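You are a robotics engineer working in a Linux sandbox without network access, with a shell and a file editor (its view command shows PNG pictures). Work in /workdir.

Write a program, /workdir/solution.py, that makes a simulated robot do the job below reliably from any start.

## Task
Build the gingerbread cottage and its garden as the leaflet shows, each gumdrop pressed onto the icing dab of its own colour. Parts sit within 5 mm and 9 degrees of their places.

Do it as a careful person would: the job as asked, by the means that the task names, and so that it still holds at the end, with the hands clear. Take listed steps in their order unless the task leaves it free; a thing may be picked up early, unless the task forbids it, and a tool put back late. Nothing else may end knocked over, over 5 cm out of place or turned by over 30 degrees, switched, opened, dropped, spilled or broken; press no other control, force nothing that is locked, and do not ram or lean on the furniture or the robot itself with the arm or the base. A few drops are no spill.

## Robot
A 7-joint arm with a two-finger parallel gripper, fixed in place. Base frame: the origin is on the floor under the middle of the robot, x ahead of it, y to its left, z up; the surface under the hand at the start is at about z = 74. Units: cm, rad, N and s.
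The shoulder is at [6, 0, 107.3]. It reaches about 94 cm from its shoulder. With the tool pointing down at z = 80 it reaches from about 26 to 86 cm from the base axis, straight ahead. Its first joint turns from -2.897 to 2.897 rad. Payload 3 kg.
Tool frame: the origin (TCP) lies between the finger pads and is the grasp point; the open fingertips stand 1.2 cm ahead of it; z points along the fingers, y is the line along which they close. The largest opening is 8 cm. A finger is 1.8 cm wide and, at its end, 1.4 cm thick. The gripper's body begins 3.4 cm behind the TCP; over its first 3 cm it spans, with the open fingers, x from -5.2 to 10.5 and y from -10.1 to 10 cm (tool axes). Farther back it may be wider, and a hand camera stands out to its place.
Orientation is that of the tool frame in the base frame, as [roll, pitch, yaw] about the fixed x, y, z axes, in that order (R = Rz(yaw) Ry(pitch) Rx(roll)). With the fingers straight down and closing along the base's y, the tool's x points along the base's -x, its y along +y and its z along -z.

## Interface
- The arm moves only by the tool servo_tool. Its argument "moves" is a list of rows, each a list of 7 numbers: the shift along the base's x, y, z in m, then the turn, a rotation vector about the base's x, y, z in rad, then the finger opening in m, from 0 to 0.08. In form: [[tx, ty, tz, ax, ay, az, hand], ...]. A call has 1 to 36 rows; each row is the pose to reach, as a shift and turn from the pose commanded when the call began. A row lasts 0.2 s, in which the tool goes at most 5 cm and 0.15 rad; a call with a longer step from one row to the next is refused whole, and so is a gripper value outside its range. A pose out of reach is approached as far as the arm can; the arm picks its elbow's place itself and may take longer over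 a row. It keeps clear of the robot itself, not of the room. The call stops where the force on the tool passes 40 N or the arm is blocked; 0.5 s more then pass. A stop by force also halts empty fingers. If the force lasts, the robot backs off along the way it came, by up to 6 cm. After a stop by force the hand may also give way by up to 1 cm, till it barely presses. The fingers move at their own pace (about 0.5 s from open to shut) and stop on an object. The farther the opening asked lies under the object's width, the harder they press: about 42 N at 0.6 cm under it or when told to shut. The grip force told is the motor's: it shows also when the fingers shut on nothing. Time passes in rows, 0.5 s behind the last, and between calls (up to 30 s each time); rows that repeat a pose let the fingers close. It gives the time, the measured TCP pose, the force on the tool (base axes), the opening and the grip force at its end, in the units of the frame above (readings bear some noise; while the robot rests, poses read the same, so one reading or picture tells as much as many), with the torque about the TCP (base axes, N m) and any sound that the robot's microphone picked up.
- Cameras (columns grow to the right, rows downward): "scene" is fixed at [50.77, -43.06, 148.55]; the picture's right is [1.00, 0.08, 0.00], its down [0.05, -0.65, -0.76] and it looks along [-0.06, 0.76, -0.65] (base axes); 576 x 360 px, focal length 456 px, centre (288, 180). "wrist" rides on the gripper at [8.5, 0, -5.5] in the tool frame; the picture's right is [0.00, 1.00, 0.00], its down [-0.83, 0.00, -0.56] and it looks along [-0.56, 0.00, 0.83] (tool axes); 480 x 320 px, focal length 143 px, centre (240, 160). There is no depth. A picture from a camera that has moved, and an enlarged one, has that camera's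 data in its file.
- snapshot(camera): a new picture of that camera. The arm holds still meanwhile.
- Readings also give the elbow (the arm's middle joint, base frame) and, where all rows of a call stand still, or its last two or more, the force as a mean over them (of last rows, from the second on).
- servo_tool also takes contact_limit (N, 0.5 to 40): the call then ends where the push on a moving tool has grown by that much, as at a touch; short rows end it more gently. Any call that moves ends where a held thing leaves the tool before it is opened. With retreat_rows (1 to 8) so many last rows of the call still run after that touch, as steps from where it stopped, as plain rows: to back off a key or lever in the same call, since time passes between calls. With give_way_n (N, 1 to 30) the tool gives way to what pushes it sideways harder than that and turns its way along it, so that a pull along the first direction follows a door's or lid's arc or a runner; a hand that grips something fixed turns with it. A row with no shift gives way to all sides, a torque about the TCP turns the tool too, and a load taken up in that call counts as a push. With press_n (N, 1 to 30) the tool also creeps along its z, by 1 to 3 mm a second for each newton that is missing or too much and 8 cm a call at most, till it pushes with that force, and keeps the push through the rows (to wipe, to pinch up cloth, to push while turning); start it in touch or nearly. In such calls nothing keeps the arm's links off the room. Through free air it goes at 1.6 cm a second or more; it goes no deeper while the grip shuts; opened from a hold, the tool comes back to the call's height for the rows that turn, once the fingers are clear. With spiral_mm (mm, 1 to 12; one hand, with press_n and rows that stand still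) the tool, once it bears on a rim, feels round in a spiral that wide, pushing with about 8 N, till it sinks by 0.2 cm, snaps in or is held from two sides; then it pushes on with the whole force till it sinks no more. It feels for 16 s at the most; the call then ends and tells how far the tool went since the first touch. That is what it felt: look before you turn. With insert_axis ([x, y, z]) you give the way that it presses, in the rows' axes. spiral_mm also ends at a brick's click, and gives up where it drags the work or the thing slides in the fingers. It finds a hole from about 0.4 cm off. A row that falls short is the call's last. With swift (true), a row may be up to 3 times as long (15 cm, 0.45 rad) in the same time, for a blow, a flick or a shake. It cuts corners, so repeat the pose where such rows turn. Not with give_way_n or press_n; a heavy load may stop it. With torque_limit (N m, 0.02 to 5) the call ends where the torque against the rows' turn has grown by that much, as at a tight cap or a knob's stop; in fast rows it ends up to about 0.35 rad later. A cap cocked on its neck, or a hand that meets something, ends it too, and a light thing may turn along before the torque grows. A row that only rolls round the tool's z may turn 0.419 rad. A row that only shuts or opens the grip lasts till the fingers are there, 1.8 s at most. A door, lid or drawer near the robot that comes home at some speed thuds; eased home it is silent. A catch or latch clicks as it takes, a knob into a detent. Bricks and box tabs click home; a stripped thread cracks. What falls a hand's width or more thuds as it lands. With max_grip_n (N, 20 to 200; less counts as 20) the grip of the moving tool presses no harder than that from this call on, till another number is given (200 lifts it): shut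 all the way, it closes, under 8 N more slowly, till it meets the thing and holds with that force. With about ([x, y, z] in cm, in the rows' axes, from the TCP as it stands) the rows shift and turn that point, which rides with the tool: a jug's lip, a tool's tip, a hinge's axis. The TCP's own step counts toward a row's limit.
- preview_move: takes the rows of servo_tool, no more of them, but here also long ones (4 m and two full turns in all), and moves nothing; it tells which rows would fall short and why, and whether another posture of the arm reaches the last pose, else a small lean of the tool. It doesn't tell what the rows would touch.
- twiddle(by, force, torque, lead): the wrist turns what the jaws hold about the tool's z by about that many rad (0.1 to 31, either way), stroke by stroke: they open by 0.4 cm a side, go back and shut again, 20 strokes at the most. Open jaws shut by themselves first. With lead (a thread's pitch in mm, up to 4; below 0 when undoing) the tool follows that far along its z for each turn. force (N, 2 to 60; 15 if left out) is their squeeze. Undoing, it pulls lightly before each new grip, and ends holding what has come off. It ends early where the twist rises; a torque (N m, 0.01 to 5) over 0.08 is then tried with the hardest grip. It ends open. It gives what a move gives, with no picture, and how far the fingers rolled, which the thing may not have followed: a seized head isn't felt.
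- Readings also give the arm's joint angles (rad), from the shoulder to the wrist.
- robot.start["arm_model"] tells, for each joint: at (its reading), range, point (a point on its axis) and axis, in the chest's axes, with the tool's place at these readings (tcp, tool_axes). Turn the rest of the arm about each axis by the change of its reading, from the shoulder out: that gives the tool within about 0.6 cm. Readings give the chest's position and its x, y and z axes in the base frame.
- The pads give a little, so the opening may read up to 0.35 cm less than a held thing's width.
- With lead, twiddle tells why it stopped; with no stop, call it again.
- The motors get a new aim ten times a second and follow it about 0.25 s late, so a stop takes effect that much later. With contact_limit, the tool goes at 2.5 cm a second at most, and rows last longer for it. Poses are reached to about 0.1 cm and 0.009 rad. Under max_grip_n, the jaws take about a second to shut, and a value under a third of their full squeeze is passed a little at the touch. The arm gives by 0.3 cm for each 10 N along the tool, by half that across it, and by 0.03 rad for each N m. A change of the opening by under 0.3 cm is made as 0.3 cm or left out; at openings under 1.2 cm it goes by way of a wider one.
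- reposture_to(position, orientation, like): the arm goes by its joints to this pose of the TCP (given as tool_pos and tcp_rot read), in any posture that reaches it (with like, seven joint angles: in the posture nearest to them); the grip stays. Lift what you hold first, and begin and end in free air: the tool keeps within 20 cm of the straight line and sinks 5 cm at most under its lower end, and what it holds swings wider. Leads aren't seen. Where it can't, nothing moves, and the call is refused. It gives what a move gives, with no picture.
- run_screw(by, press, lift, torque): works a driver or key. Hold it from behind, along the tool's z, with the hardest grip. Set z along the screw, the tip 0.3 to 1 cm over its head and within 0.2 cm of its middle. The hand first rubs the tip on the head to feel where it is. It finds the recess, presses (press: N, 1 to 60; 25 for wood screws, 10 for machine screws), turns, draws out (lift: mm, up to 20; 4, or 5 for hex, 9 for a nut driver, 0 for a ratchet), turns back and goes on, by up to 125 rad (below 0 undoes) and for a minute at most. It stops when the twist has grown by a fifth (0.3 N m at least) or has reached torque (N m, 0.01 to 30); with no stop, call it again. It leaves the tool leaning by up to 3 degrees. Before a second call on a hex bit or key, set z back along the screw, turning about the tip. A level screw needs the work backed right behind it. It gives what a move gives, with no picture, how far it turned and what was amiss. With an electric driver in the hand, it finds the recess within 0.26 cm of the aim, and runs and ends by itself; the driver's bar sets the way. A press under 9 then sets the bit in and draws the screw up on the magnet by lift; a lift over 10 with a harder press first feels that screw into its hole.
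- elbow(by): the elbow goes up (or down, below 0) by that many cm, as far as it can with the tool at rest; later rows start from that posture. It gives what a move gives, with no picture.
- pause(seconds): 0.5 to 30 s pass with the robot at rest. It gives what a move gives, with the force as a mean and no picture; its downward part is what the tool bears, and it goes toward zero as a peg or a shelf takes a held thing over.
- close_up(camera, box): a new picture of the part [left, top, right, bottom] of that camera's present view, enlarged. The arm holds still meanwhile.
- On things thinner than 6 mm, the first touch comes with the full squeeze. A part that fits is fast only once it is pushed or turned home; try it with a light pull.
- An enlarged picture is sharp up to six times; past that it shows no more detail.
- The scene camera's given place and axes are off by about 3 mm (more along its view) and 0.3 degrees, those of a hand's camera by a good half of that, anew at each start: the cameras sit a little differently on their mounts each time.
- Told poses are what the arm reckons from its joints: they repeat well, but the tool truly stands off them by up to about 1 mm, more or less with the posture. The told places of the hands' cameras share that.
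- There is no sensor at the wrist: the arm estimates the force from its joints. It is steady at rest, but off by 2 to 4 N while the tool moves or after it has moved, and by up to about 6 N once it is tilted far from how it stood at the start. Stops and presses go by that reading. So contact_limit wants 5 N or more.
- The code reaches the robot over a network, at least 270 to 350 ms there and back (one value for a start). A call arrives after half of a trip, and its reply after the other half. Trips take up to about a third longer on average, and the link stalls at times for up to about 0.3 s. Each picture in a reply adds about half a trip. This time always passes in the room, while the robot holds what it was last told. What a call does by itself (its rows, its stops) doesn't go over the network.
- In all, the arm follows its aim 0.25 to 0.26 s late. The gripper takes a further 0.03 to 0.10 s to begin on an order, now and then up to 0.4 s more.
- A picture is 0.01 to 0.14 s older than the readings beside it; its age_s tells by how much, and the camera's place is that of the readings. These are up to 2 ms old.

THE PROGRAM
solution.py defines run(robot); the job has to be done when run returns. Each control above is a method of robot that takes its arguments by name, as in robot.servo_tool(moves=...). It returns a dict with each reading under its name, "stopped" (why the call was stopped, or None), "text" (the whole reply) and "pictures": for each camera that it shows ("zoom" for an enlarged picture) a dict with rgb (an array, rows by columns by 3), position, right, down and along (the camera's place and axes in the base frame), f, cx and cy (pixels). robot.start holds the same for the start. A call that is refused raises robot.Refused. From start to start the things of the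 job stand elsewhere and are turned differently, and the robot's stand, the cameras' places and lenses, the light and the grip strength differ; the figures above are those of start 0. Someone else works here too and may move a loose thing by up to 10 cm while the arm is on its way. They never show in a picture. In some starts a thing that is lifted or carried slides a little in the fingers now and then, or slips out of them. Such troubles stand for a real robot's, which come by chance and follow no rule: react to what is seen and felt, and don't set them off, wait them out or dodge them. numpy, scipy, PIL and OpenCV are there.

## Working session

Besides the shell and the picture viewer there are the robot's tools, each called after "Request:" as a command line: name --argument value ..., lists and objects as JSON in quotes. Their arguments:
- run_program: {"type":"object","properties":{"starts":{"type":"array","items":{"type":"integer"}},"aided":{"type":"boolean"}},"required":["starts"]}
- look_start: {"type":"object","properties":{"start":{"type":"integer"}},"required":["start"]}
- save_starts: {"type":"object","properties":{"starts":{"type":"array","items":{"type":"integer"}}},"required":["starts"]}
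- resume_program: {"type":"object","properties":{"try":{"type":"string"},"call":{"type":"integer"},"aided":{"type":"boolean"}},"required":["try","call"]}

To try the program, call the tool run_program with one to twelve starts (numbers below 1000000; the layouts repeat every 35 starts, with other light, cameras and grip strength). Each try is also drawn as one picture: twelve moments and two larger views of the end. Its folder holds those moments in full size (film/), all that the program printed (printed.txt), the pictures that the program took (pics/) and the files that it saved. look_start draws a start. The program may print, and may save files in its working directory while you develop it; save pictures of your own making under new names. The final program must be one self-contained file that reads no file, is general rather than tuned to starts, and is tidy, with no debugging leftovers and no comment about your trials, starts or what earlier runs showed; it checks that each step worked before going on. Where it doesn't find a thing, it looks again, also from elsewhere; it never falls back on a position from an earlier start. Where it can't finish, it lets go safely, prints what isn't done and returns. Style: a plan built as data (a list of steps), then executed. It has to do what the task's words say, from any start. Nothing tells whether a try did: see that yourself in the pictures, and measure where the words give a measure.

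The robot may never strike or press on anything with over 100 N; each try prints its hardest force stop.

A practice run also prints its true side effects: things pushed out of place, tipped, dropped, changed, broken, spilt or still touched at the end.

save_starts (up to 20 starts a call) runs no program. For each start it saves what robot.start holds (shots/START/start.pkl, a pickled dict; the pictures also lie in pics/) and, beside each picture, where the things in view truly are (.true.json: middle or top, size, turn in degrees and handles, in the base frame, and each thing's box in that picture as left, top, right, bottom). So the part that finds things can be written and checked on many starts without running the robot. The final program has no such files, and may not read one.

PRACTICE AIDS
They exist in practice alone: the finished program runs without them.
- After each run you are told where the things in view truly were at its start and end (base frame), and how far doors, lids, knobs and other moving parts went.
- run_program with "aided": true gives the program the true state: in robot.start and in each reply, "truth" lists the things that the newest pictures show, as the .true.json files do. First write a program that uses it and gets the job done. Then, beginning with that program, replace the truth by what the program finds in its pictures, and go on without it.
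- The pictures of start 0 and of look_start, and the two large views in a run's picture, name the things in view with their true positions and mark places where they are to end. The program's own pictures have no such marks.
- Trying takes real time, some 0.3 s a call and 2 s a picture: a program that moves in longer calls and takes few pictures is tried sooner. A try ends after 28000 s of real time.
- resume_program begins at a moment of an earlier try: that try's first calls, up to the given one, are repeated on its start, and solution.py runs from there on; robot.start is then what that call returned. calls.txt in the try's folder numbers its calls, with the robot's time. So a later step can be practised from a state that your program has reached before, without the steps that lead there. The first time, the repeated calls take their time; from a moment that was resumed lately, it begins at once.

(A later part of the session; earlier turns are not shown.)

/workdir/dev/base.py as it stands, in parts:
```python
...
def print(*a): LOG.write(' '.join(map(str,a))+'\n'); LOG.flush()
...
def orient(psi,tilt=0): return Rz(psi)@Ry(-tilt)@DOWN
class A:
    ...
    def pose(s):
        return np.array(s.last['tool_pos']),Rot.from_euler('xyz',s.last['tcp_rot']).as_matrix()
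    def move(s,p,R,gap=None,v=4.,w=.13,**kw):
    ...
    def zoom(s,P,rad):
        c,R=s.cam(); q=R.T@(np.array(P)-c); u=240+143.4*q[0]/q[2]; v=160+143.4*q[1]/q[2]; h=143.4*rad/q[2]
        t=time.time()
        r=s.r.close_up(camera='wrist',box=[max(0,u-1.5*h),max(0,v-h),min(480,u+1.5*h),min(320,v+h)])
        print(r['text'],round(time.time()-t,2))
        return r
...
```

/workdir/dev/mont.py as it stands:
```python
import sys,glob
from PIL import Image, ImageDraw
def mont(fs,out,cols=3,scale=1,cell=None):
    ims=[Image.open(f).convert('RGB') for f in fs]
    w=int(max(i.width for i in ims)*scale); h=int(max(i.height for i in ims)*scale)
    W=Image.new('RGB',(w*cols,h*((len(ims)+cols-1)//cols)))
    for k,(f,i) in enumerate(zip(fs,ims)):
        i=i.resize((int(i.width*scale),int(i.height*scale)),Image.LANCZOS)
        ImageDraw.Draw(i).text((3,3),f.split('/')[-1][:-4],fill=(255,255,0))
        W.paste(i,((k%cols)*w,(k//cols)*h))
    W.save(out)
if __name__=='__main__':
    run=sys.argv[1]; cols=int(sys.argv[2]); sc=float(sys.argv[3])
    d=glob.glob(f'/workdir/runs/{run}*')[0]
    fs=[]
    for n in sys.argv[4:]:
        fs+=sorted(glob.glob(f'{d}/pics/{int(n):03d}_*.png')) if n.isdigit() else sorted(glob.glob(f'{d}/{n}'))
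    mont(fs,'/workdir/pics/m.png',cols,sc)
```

```bash
cd /workdir; for s in 1 57; do grep -n -B3 -m1 "stopped in" runs/021_start$s/log.txt | cut -c1-150; done; grep -B2 heard runs/021_start27/log.txt | cut -c1-120; python3 dev/mont.py 004 3 1.1 5 7 8 11 13 15
```

```text
119-move 1 err [ 0.01 -0.01 -0.05] [-0.0032 -0.0017 -0.0051] None [0.2, -0.3, 0.8] 1.49 0.0 t 419.2 1.12
120-move 1 err [ 0.05 -0.    0.09] [-0.0014 -0.0007  0.0032] None [0.4, 0.2, 1.2] 1.49 0.2 t 422.7 0.68
121-move 1 err [-0.03  0.08  0.1 ] [ 0.0014  0.0007 -0.0031] None [0.8, 0.3, -0.4] 1.49 0.1 t 426.1 1.23
122:move 1 err [-0.    0.13  1.28] [ 0.0041 -0.0001 -0.0081] stopped in row 1: the force on the tool passed its limit at 40 N (the readings are from a
123-move 1 err [ 0.   -0.01 -0.02] [-0.0025  0.0005 -0.002 ] None [0.2, 0.9, -0.8] 1.5 0.1 t 408.1 0.97
124-move 1 err [ 0.07 -0.02  0.03] [-0.0012 -0.0011  0.0013] None [-1.5, 1.6, 1.2] 1.5 0.1 t 411.6 0.69
125-move 1 err [-0.05 -0.04 -0.05] [ 0.0029  0.0052 -0.003 ] None [-2.8, 2.0, 1.2] 1.5 0.1 t 414.8 1.0
126:move 1 err [-0.04  0.05  1.42] [-0.0001  0.0026 -0.009 ] stopped in row 1: the force on the tool passed its limit at 40 N (the readings are from a
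move 3 err [-0.01  0.06 -0.06] [-0.0019  0.0036  0.003 ] None [0.8, 1.4, -1.0] 1.49 0.1 t 522.9 0.99
move 1 err [-0.01 -0.    0.01] [0.0034 0.0012 0.0007] None [1.9, -1.0, -2.1] 1.5 0.1 t 527.2 2.03
   EXTRA ['heard: crash']
```

View /workdir/pics/m.png

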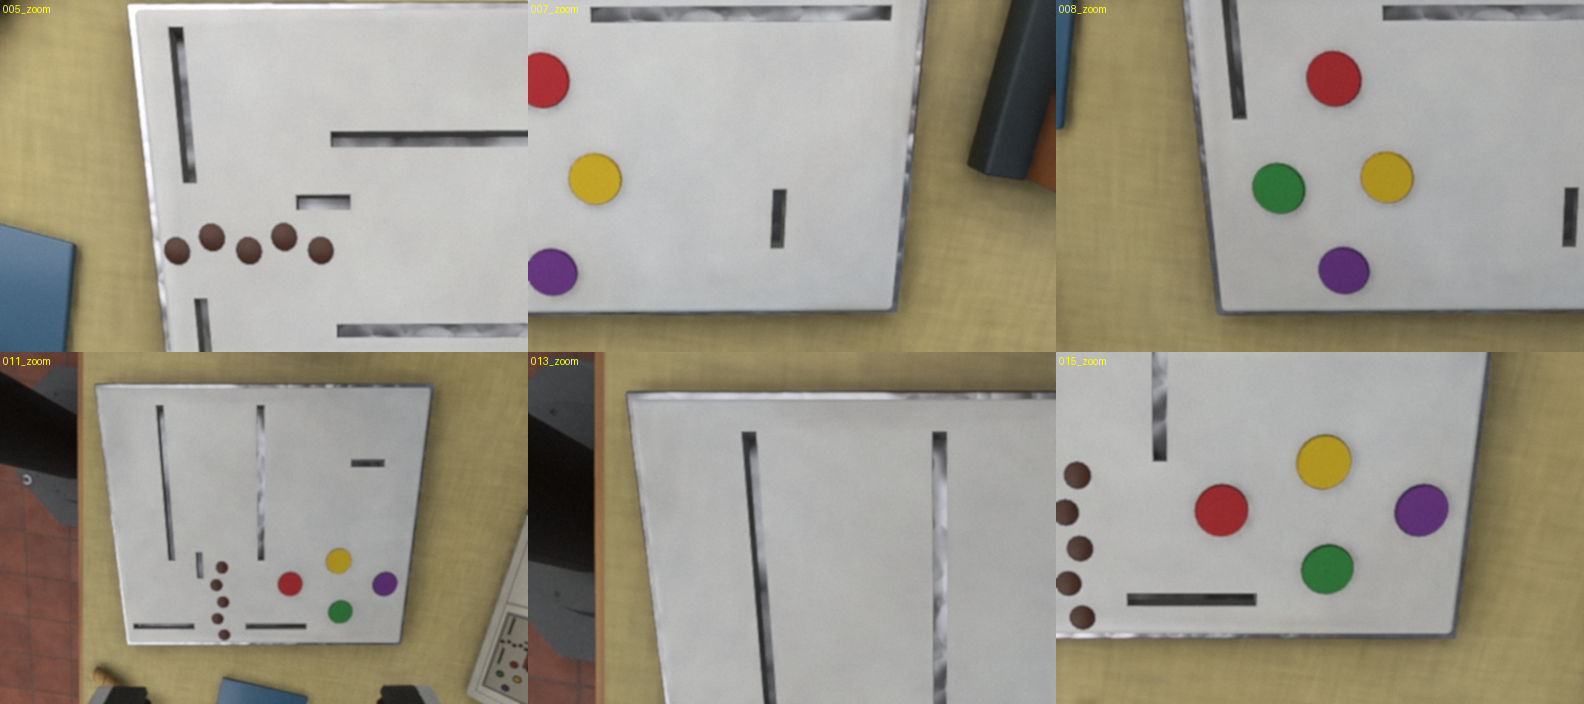

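```bash
cd /workdir; python3 - <<'E'
import sys; sys.path.insert(0,'dev')
from mont import mont
mont([f'shots/{s}/pics/000_scene.png' for s in (2,5,8,11,14,17,21,24,28,30,32,34)],'pics/m.png',3,.95)
mont([f'shots/{s}/pics/000_wrist.png' for s in (2,5,8,11,14,17,21,24,28,30,32,34)],'pics/m1.png',4,.8)
E
```

```text
(no output)
```

View /workdir/pics/m.png

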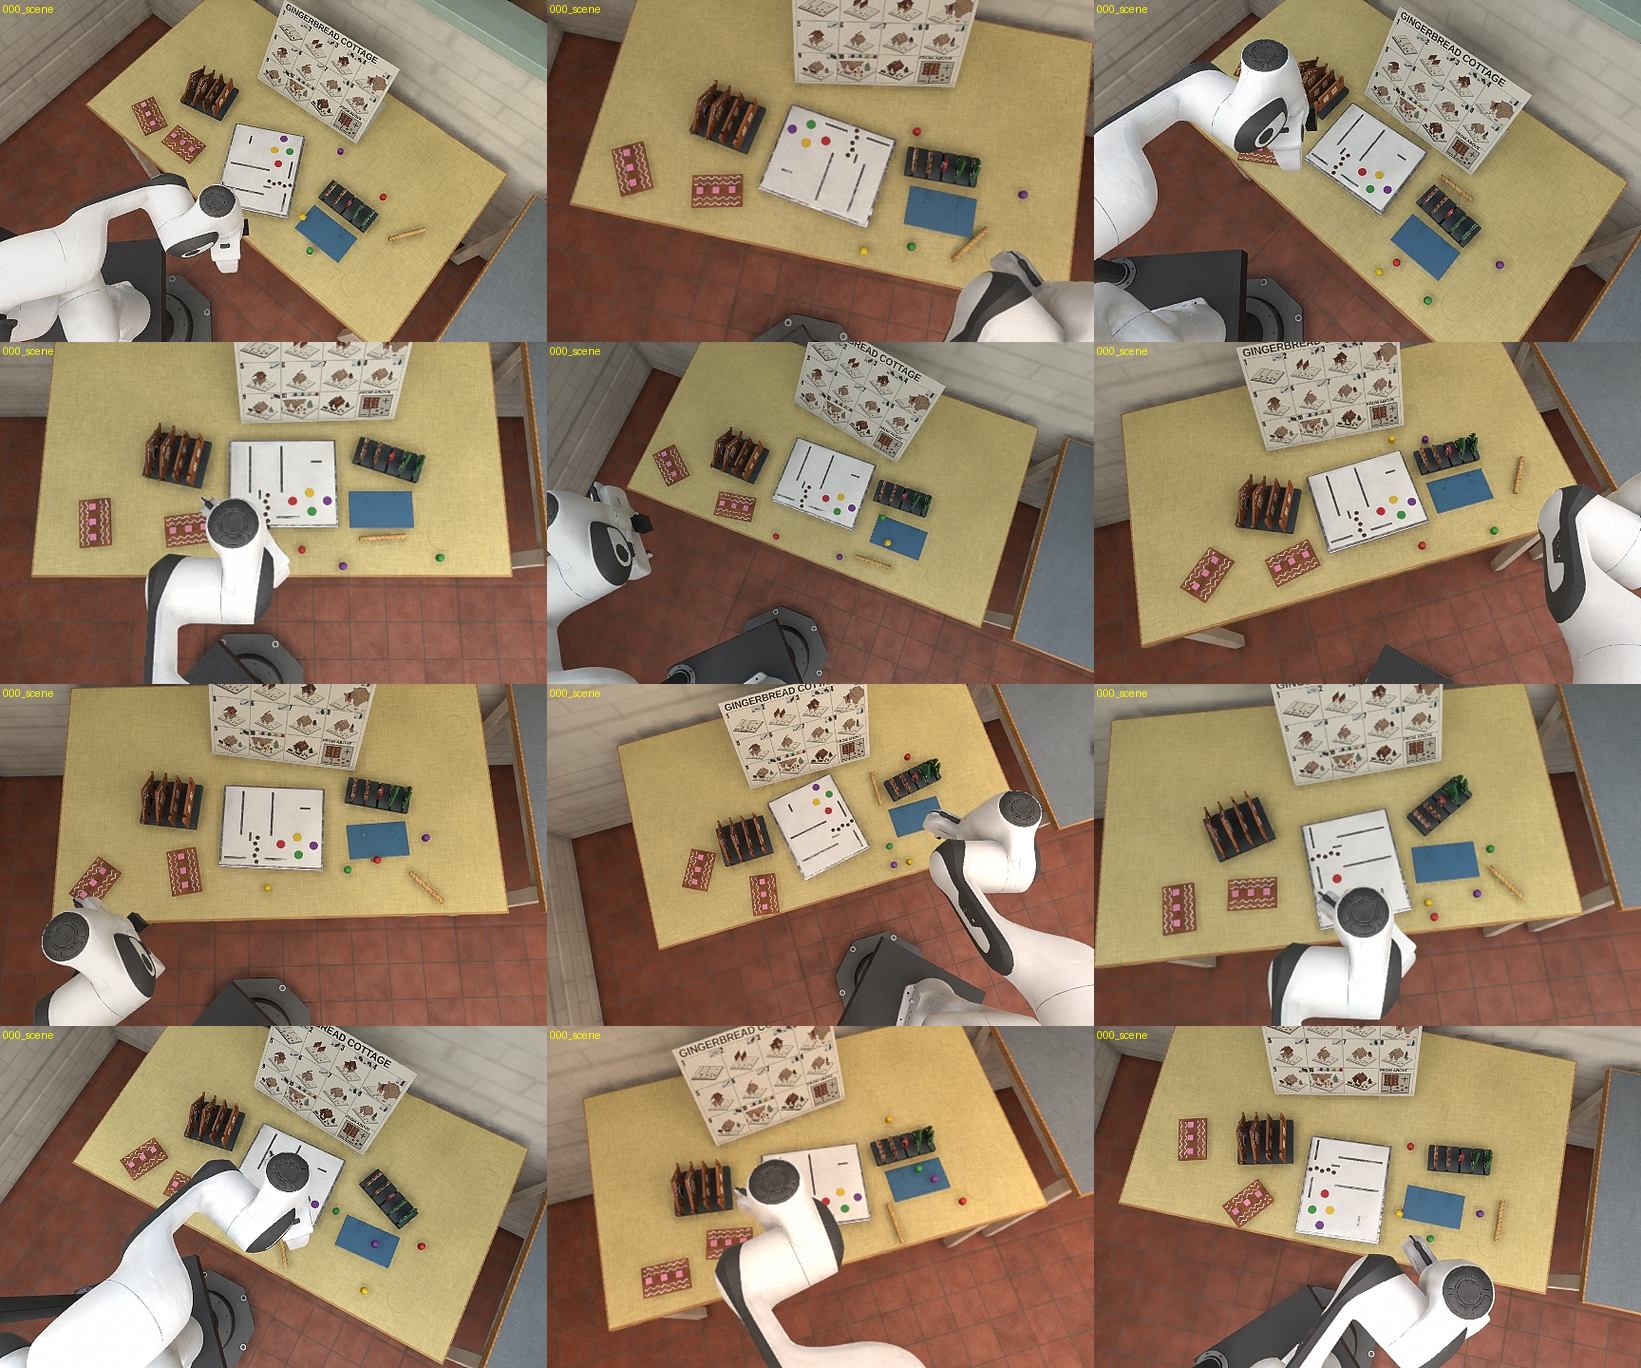

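View /workdir/pics/m1.png

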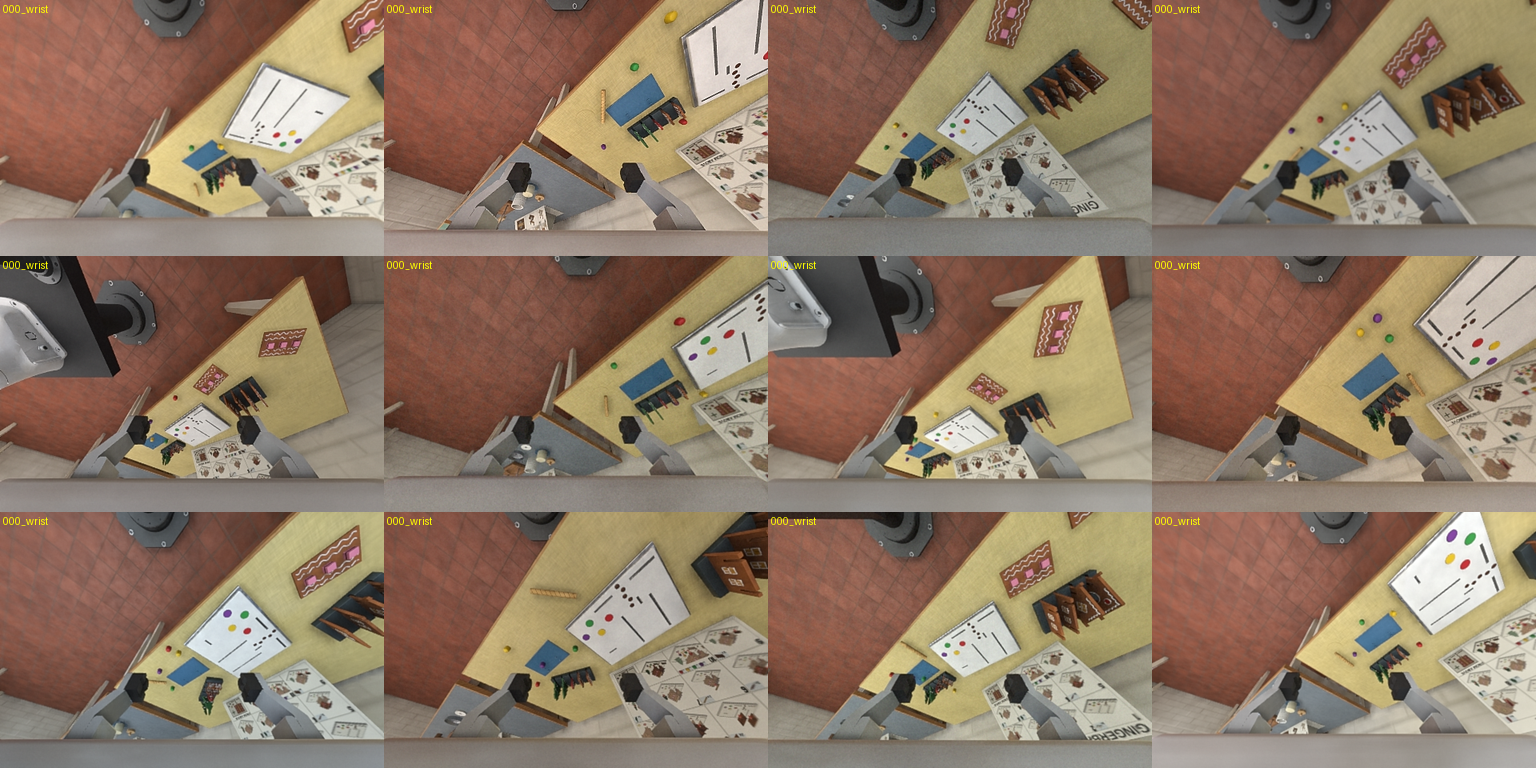

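```bash
cd /workdir; cat > dev/r2.py <<'E'
def run(robot):
    a=A(robot)
    S=robot.start['pictures']['scene']
    T=robot.start['truth']
    def G(g,**kw):
        a.gap=g; r=a.last=robot.servo_tool(moves=[[0,0,0,0,0,0,g/100]],**kw)
        print('G',r['finger_gap'],r['finger_force'],'heard' in r['text'])
    def sz(P,rad):
        q=np.array([S['right'],S['down'],S['along']])@(np.array(P)-S['position']); u=S['cx']+S['f']*q[0]/q[2]; v=S['cy']+S['f']*q[1]/q[2]; h=S['f']*rad/q[2]
        return robot.close_up(camera='scene',box=[max(0,u-1.6*h),max(0,v-h),min(576,u+1.6*h),min(360,v+h)])
    log=[]
    for name,dz in (('doorway',.2),('window',.2),('side wall',.2)):
        t=min([t for t in T if name in t['name']],key=lambda t:abs(t['centre'][1]))
        R=orient(np.radians(t['yaw'])); g=np.array(t['centre']); g[2]=t['foot_top_z'][1]-dz
        a.move([g[0],g[1],98],R,gap=2.2)
        a.move(g+[0,0,3],R); G(0); G(1.5)
        a.zoom(t['centre'],7)
        a.move(g,R,contact_limit=8)
        G(.46)
        pg=a.pose()
        a.move(g+[0,0,4],R,v=1)
        a.move([g[0],g[1],100],R,v=2)
        robot.snapshot(camera='wrist')
        a.zoom(a.pose()[0]-[0,0,t['size'][2]/2],7)
        P=np.array([58,-5,112.]); y=np.array(S['position'])-P; y/=np.linalg.norm(y)
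        z=np.array([1,0,0.]); z-=y*(z@y); z/=np.linalg.norm(z)
        a.move([55,15,110],orient(0),v=2)
        Rs=np.stack([np.cross(y,z),y,z],1)
        a.move(P,Rs,v=2,w=.08)
        sz(P+z*t['size'][2]/2.4,6.5)
        log.append((name,t,pg,a.pose()))
        a.move([55,0,110],orient(0),v=2,w=.08)
        a.move([g[0],g[1],100],R,v=2)
        a.move(pg[0]+[0,0,3],R); a.move(pg[0]+[0,0,3],R)
        a.move(pg[0],R,contact_limit=8)
        G(1.5)
        a.move([g[0],g[1],98],R)
    # micro moves
    for P,psi in (([50,5,84],0),([55,12,84],1.5)):
        R=orient(psi); a.move([P[0],P[1],98],R); a.move(P,R)
        rng=np.random.default_rng(0); M=[]
        for k in range(50):
            d=rng.normal(size=3)*rng.choice([.02,.05,.15]); n=int(rng.choice([1,3]))
            p0,R0=a.pose(); t0=a.last['clock']
            a.last=robot.servo_tool(moves=[[*(d*j/n/100),0,0,0,.015] for j in range(1,n+1)])
            p1,R1=a.pose()
            print('MICRO',n,np.round(d,2),np.round(p1-p0-d,2),np.round(Rot.from_matrix(R1@R0.T).as_rotvec()*1000),round(a.last['clock']-t0,1))
    pickle.dump(log,open('log.pkl','wb'))
E
cat dev/base.py dev/r2.py > solution.py
```

```text
(no output)
```

Request:
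run_program --starts '[20]' --aided true

```text
start 20: the program ran to its end; ended at 273 s after 167 calls; force stops 0; side effects: none; picture: runs/022_start20/film.png
truly, at the start (base frame, cm): iced cake board middle [51.3, 7.1, 75.1], turned 6.0 degrees; gingerbread side wall middle [61.2, 31.5, 78.2], turned -16.0 degrees; doorway gable middle [63.2, 38.8, 79.7], turned -16.0 degrees; gingerbread roof panel middle [43.2, 33.9, 75.0], turned 60.0 degrees; gingerbread fence middle [61.3, -15.8, 76.9], turned 7.0 degrees; gingerbread side wall middle [60.2, 27.9, 78.2], turned -16.0 degrees; window gable middle [62.2, 35.2, 79.7], turned -16.0 degrees; gingerbread roof panel middle [44.4, 53.5, 75.0], turned -65.0 degrees; gingerbread fence middle [61.7, -19.4, 76.9], turned 7.0 degrees; forked tree half middle [62.9, -30.1, 78.8], turned 7.0 degrees; pointed tree half middle [62.5, -26.6, 79.1], turned 7.0 degrees; red gingerbread door middle [62.1, -23.0, 77.3], turned 7.0 degrees; wafer roll middle [39.0, -15.4, 74.7], turned 160.0 degrees; red gumdrop middle [52.7, -14.1, 75.2], turned -43.0 degrees; yellow gumdrop middle [41.8, -32.2, 75.0], turned 91.0 degrees; green gumdrop middle [53.5, -21.5, 75.5], turned 174.0 degrees
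truly, at the end (base frame, cm): iced cake board middle [51.3, 7.1, 75.1], turned 6.0 degrees; gingerbread side wall middle [61.2, 31.5, 78.2], turned -16.0 degrees; doorway gable middle [63.2, 38.8, 79.7], turned -16.0 degrees; gingerbread roof panel middle [43.2, 33.9, 75.0], turned 60.0 degrees; gingerbread fence middle [61.3, -15.8, 76.9], turned 7.0 degrees; gingerbread side wall middle [60.2, 27.9, 78.2], turned -16.0 degrees; window gable middle [62.3, 35.2, 79.7], turned -16.0 degrees; gingerbread roof panel middle [44.4, 53.5, 75.0], turned -65.0 degrees; gingerbread fence middle [61.7, -19.4, 76.9], turned 7.0 degrees; forked tree half middle [62.9, -30.1, 78.8], turned 7.0 degrees; pointed tree half middle [62.5, -26.6, 79.1], turned 7.0 degrees; red gingerbread door middle [62.1, -23.0, 77.3], turned 7.0 degrees; wafer roll middle [39.0, -15.4, 74.7], turned 160.0 degrees; red gumdrop middle [52.7, -14.1, 75.2], turned -43.0 degrees; yellow gumdrop middle [41.8, -32.2, 75.0], turned 91.0 degrees; green gumdrop middle [53.5, -21.5, 75.5], turned 174.0 degrees
```

```bash
cd /workdir; grep -E "^G|EXTRA" runs/022*/log.txt | cut -c1-150| head -20; grep MICRO runs/022*/log.txt | sed -n '1,22p;51,66p'; ls runs/022*/pics | grep png | tr '\n' ' '; python3 dev/mont.py 022 4 .85 'pics/0[0-9][1-9]_*.png' 'pics/0[1-9]0_*.png'
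```

```text
G 0.0 29.2 False
G 1.49 0.0 False
G 0.59 7.2 False
   EXTRA ["stopped in row 1: the force on the tool changed by as much as was asked; the commanded pose now lies on the row's line, as far along as the
G 1.49 0.1 False
G 0.0 29.5 False
G 1.49 0.1 False
G 0.58 6.7 False
G 1.48 0.0 False
G 0.0 29.2 False
G 1.49 0.1 False
G 0.58 7.5 False
G 1.48 0.1 False
MICRO 1 [ 0.   -0.    0.01] [-0.04  0.01 -0.01] [0. 0. 0.] 1.1
MICRO 3 [-0.08  0.05  0.2 ] [ 0.   -0.06  0.01] [0. 0. 0.] 1.5
MICRO 1 [-0.11 -0.19 -0.09] [ 0.01  0.07 -0.06] [0. 0. 0.] 1.2
MICRO 1 [-0.35 -0.03 -0.19] [ 0.02 -0.01  0.05] [0. 0. 0.] 1.2
MICRO 1 [-0.03 -0.02  0.02] [-0.03 -0.01 -0.01] [0. 0. 0.] 1.0
MICRO 3 [-0.01  0.07 -0.03] [-0.   -0.07  0.02] [0. 0. 0.] 1.5
MICRO 3 [ 0.14  0.01 -0.11] [0.02 0.12 0.01] [0. 0. 0.] 1.5
MICRO 1 [-0.07  0.03 -0.15] [-0.03 -0.02 -0.04] [0. 0. 0.] 1.1
MICRO 1 [-0.01  0.03  0.01] [ 0.01 -0.03 -0.01] [0. 0. 0.] 1.1
MICRO 1 [-0.03 -0.01  0.04] [ 0.02 -0.02  0.04] [0. 0. 0.] 1.0
MICRO 1 [-0.06  0.08  0.07] [ 0.06  0.02 -0.06] [0. 0. 0.] 1.1
MICRO 3 [ 0.04 -0.05  0.22] [-0.04  0.06 -0.01] [0. 0. 0.] 1.5
MICRO 1 [0.04 0.03 0.01] [-0.04 -0.03 -0.02] [0. 0. 0.] 1.1
MICRO 1 [-0.    0.03 -0.06] [ 0.   -0.03  0.06] [0. 0. 0.] 1.0
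MICRO 1 [ 0.06  0.1  -0.18] [-0.   -0.   -0.04] [0. 0. 0.] 1.2
MICRO 3 [-0.02 -0.06  0.09] [0.01 0.06 0.05] [0. 0. 0.] 1.5
MICRO 3 [ 0.05 -0.04  0.24] [-0.01 -0.08 -0.04] [0. 0. 0.] 1.5
MICRO 3 [ 0.1  -0.33  0.01] [ 0.02  0.   -0.01] [0. 0. 0.] 1.4
MICRO 3 [ 0.05 -0.03  0.09] [0.04 0.01 0.02] [0. 0. 0.] 1.6
MICRO 1 [-0.03  0.05  0.  ] [ 0.   -0.06 -0.  ] [0. 0. 0.] 1.0
MICRO 3 [ 0.   -0.01 -0.01] [-0.    0.01  0.01] [0. 0. 0.] 1.5
MICRO 3 [-0.03  0.01  0.01] [ 0.03 -0.01 -0.01] [0. 0. 0.] 1.7
MICRO 1 [ 0.   -0.    0.01] [-0.05  0.01 -0.01] [-1.  1.  0.] 1.0
MICRO 3 [-0.08  0.05  0.2 ] [ 0.04 -0.01  0.  ] [0. 0. 0.] 1.5
MICRO 1 [-0.11 -0.19 -0.09] [-0.01  0.03 -0.01] [0. 0. 0.] 1.1
MICRO 1 [-0.35 -0.03 -0.19] [-0.    0.02  0.01] [0. 0. 0.] 1.1
MICRO 1 [-0.03 -0.02  0.02] [-0.08 -0.03 -0.01] [0. 0. 0.] 1.0
MICRO 3 [-0.01  0.07 -0.03] [ 0.03 -0.07  0.04] [0. 0. 0.] 1.5
MICRO 3 [ 0.14  0.01 -0.11] [-0.01  0.01  0.  ] [0. 0. 0.] 1.5
MICRO 1 [-0.07  0.03 -0.15] [0.06 0.08 0.02] [0. 0. 0.] 1.1
MICRO 1 [-0.01  0.03  0.01] [ 0.01 -0.04 -0.02] [0. 0. 0.] 1.1
MICRO 1 [-0.03 -0.01  0.04] [ 0.03  0.01 -0.04] [0. 0. 0.] 1.1
MICRO 1 [-0.06  0.08  0.07] [-0.07  0.03  0.03] [0. 0. 0.] 1.1
MICRO 3 [ 0.04 -0.05  0.22] [-0.01 -0.08  0.02] [0. 0. 0.] 1.5
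MICRO 1 [0.04 0.03 0.01] [ 0.01  0.05 -0.03] [0. 0. 0.] 1.1
MICRO 1 [-0.    0.03 -0.06] [ 0.01 -0.04  0.08] [0. 0. 0.] 1.0
MICRO 1 [ 0.06  0.1  -0.18] [ 0.03  0.01 -0.05] [0. 0. 0.] 1.1
MICRO 3 [-0.02 -0.06  0.09] [0.   0.07 0.  ] [0. 0. 0.] 1.5
000_scene.png 000_wrist.png 006_zoom.png 012_wrist.png 013_zoom.png 018_zoom.png 034_zoom.png 041_wrist.png 042_zoom.png 046_zoom.png 062_zoom.png 068_wrist.png 069_zoom.png 074_zoom.png 
```

View /workdir/pics/m.png

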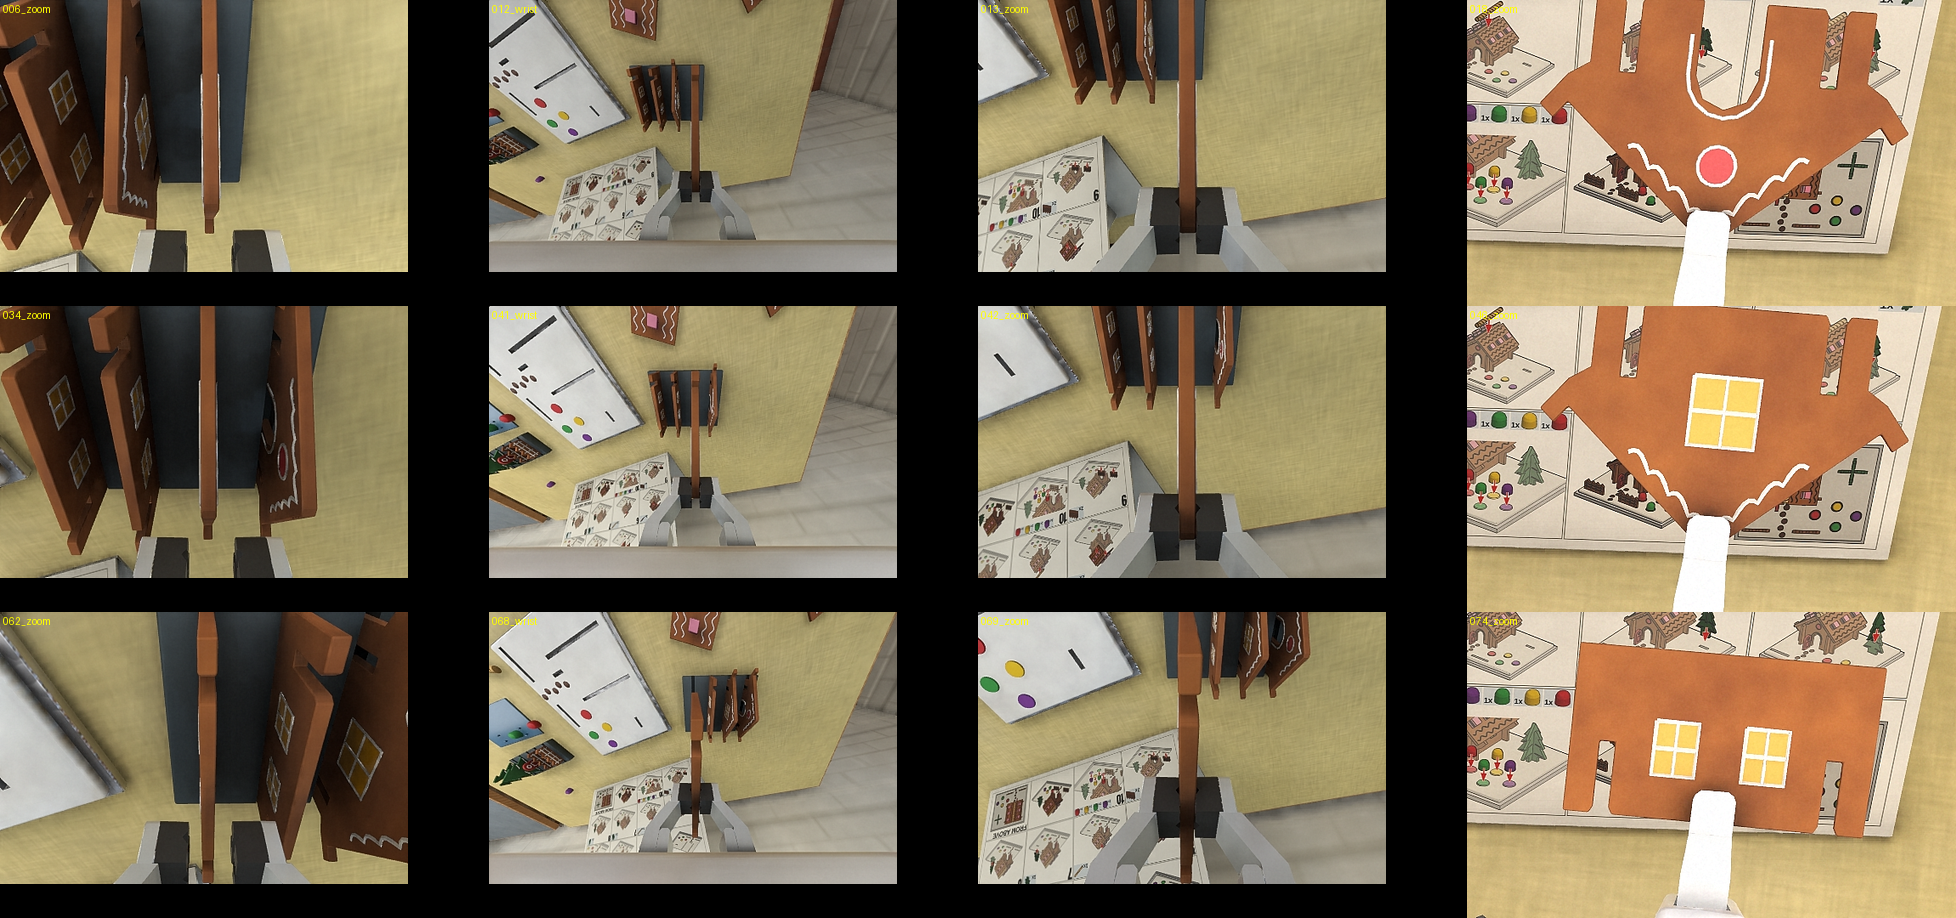

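```bash
cd /workdir; ls; ls dev; cat dev/base.py; cat dev/tools.py; cat dev/mont.py; ls shots/0 shots/0/pics
```

```text
dev
pics
runs
shots
solution.py
start0
stats.py
an.py
an2.py
an3.py
an4.py
an5.py
an6.py
base.py
mont.py
r1.py
r2.py
res.sh
tools.py
import numpy as np, time, pickle
from scipy.spatial.transform import Rotation as Rot
LOG=open('log.txt','w')
def print(*a): LOG.write(' '.join(map(str,a))+'\n'); LOG.flush()
def Rz(a): return Rot.from_rotvec([0,0,a]).as_matrix()
def Ry(a): return Rot.from_rotvec([0,a,0]).as_matrix()
def Rx(a): return Rot.from_rotvec([a,0,0]).as_matrix()
DOWN=np.diag([-1.,1,-1])
def orient(psi,tilt=0): return Rz(psi)@Ry(-tilt)@DOWN
class A:
    def __init__(s,robot):
        s.r=robot; s.last=robot.start; s.gap=8.; s.log=[]
    def pose(s):
        return np.array(s.last['tool_pos']),Rot.from_euler('xyz',s.last['tcp_rot']).as_matrix()
    def move(s,p,R,gap=None,v=4.,w=.13,**kw):
        p0,R0=s.pose()
        if gap is not None: s.gap=gap
        d=np.array(p)-p0; rv=Rot.from_matrix(R@R0.T).as_rotvec()
        n=int(max(1,np.ceil(np.linalg.norm(d)/v),np.ceil(np.linalg.norm(rv)/w)))
        rows=[[*(d*k/n/100),*(rv*k/n),s.gap/100] for k in range(1,n+1)]
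        t=time.time()
        s.last=s.r.servo_tool(moves=rows,**kw)
        p1,R1=s.pose()
        print('move',n,'err',np.round(p1-p,2),np.round(Rot.from_matrix(R1@R.T).as_rotvec(),4),s.last['stopped'],s.last['contact_force'],s.last['finger_gap'],s.last['finger_force'],'t',s.last['clock'],round(time.time()-t,2))
        ex=[l for l in s.last['text'].split('\n') if not l.startswith(('clock','tool_pos','tcp_rot','contact_f','ft_t','finger_','joint','elbow','chest','mean f'))]
        if ex: print('   EXTRA',ex)
        return s.last
    def cam(s):
        p,R=s.pose()
        return p+R@[8.5,0,-5.5],R@np.array([[0,1,0],[-.827,0,-.5622],[-.5622,0,.827]]).T
    def zoom(s,P,rad):
        c,R=s.cam(); q=R.T@(np.array(P)-c); u=240+143.4*q[0]/q[2]; v=160+143.4*q[1]/q[2]; h=143.4*rad/q[2]
        t=time.time()
        r=s.r.close_up(camera='wrist',box=[max(0,u-1.5*h),max(0,v-h),min(480,u+1.5*h),min(320,v+h)])
        print(r['text'],round(time.time()-t,2))
        return r
    def view(s,P,psi,tilt,dist):
        R=orient(psi,tilt); al=R@np.array([-.5622,0,.827]); dn=R@np.array([-.827,0,-.5622])
        d=al-0.25*dn; d/=np.linalg.norm(d)
        s.move(np.array(P)-dist*d-R@[8.5,0,-5.5],R)
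def truth(r,name): return [t for t in r['truth'] if name in t['name']]
import json,glob,numpy as np,cv2
from PIL import Image
def load(run,n,kind='zoom'):
    d=glob.glob(f'/workdir/runs/{run}*')[0]
    f=f'{d}/pics/{n:03d}_{kind}'
    p=json.load(open(f+'.json')); p['rgb']=np.array(Image.open(f+'.png').convert('RGB')); return p
def proj(p,P):
    q=(np.asarray(P,float)-p['position'])@np.array([p['right'],p['down'],p['along']]).T
    return np.stack([p['cx']+p['f']*q[...,0]/q[...,2],p['cy']+p['f']*q[...,1]/q[...,2]],-1)
def rectify(p,O,ex,ey,xr,yr,s,grid=True):
    xs=np.arange(xr[0],xr[1],1/s); ys=np.arange(yr[1],yr[0],-1/s)
    P=np.array(O)+xs[None,:,None]*np.array(ex)+ys[:,None,None]*np.array(ey)
    uv=(proj(p,P)-.5).astype(np.float32)
    im=cv2.remap(p['rgb'],uv[...,0],uv[...,1],cv2.INTER_CUBIC)
    if grid:
        g=im.copy()
        for x in range(int(np.ceil(xr[0])),int(xr[1])+1):
            u=int(round((x-xr[0])*s)); cv2.line(g,(u,0),(u,im.shape[0]),(0,255,255),1)
        for y in range(int(np.ceil(yr[0])),int(yr[1])+1):
            v=int(round((yr[1]-y)*s)); cv2.line(g,(0,v),(im.shape[1],v),(0,255,255),1)
        im=cv2.addWeighted(im,.7,g,.3,0)
        for x in range(int(np.ceil(xr[0])),int(xr[1])+1):
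            cv2.putText(im,str(x),(int((x-xr[0])*s)+2,12),0,.4,(255,0,255),1)
        for y in range(int(np.ceil(yr[0])),int(yr[1])+1):
            cv2.putText(im,str(y),(2,int((yr[1]-y)*s)-2),0,.4,(255,0,255),1)
    return im
def save(im,name='m'): Image.fromarray(im).save(f'/workdir/pics/{name}.png')
import sys,glob
from PIL import Image, ImageDraw
def mont(fs,out,cols=3,scale=1,cell=None):
    ims=[Image.open(f).convert('RGB') for f in fs]
    w=int(max(i.width for i in ims)*scale); h=int(max(i.height for i in ims)*scale)
    W=Image.new('RGB',(w*cols,h*((len(ims)+cols-1)//cols)))
    for k,(f,i) in enumerate(zip(fs,ims)):
        i=i.resize((int(i.width*scale),int(i.height*scale)),Image.LANCZOS)
        ImageDraw.Draw(i).text((3,3),f.split('/')[-1][:-4],fill=(255,255,0))
        W.paste(i,((k%cols)*w,(k//cols)*h))
    W.save(out)
if __name__=='__main__':
    run=sys.argv[1]; cols=int(sys.argv[2]); sc=float(sys.argv[3])
    d=glob.glob(f'/workdir/runs/{run}*')[0]
    fs=[]
    for n in sys.argv[4:]:
        fs+=sorted(glob.glob(f'{d}/pics/{int(n):03d}_*.png')) if n.isdigit() else sorted(glob.glob(f'{d}/{n}'))
    mont(fs,'/workdir/pics/m.png',cols,sc)
shots/0:
pics
start.pkl

shots/0/pics:
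000_scene.json
000_scene.png
000_scene.true.json
000_wrist.json
000_wrist.png
000_wrist.true.json
```

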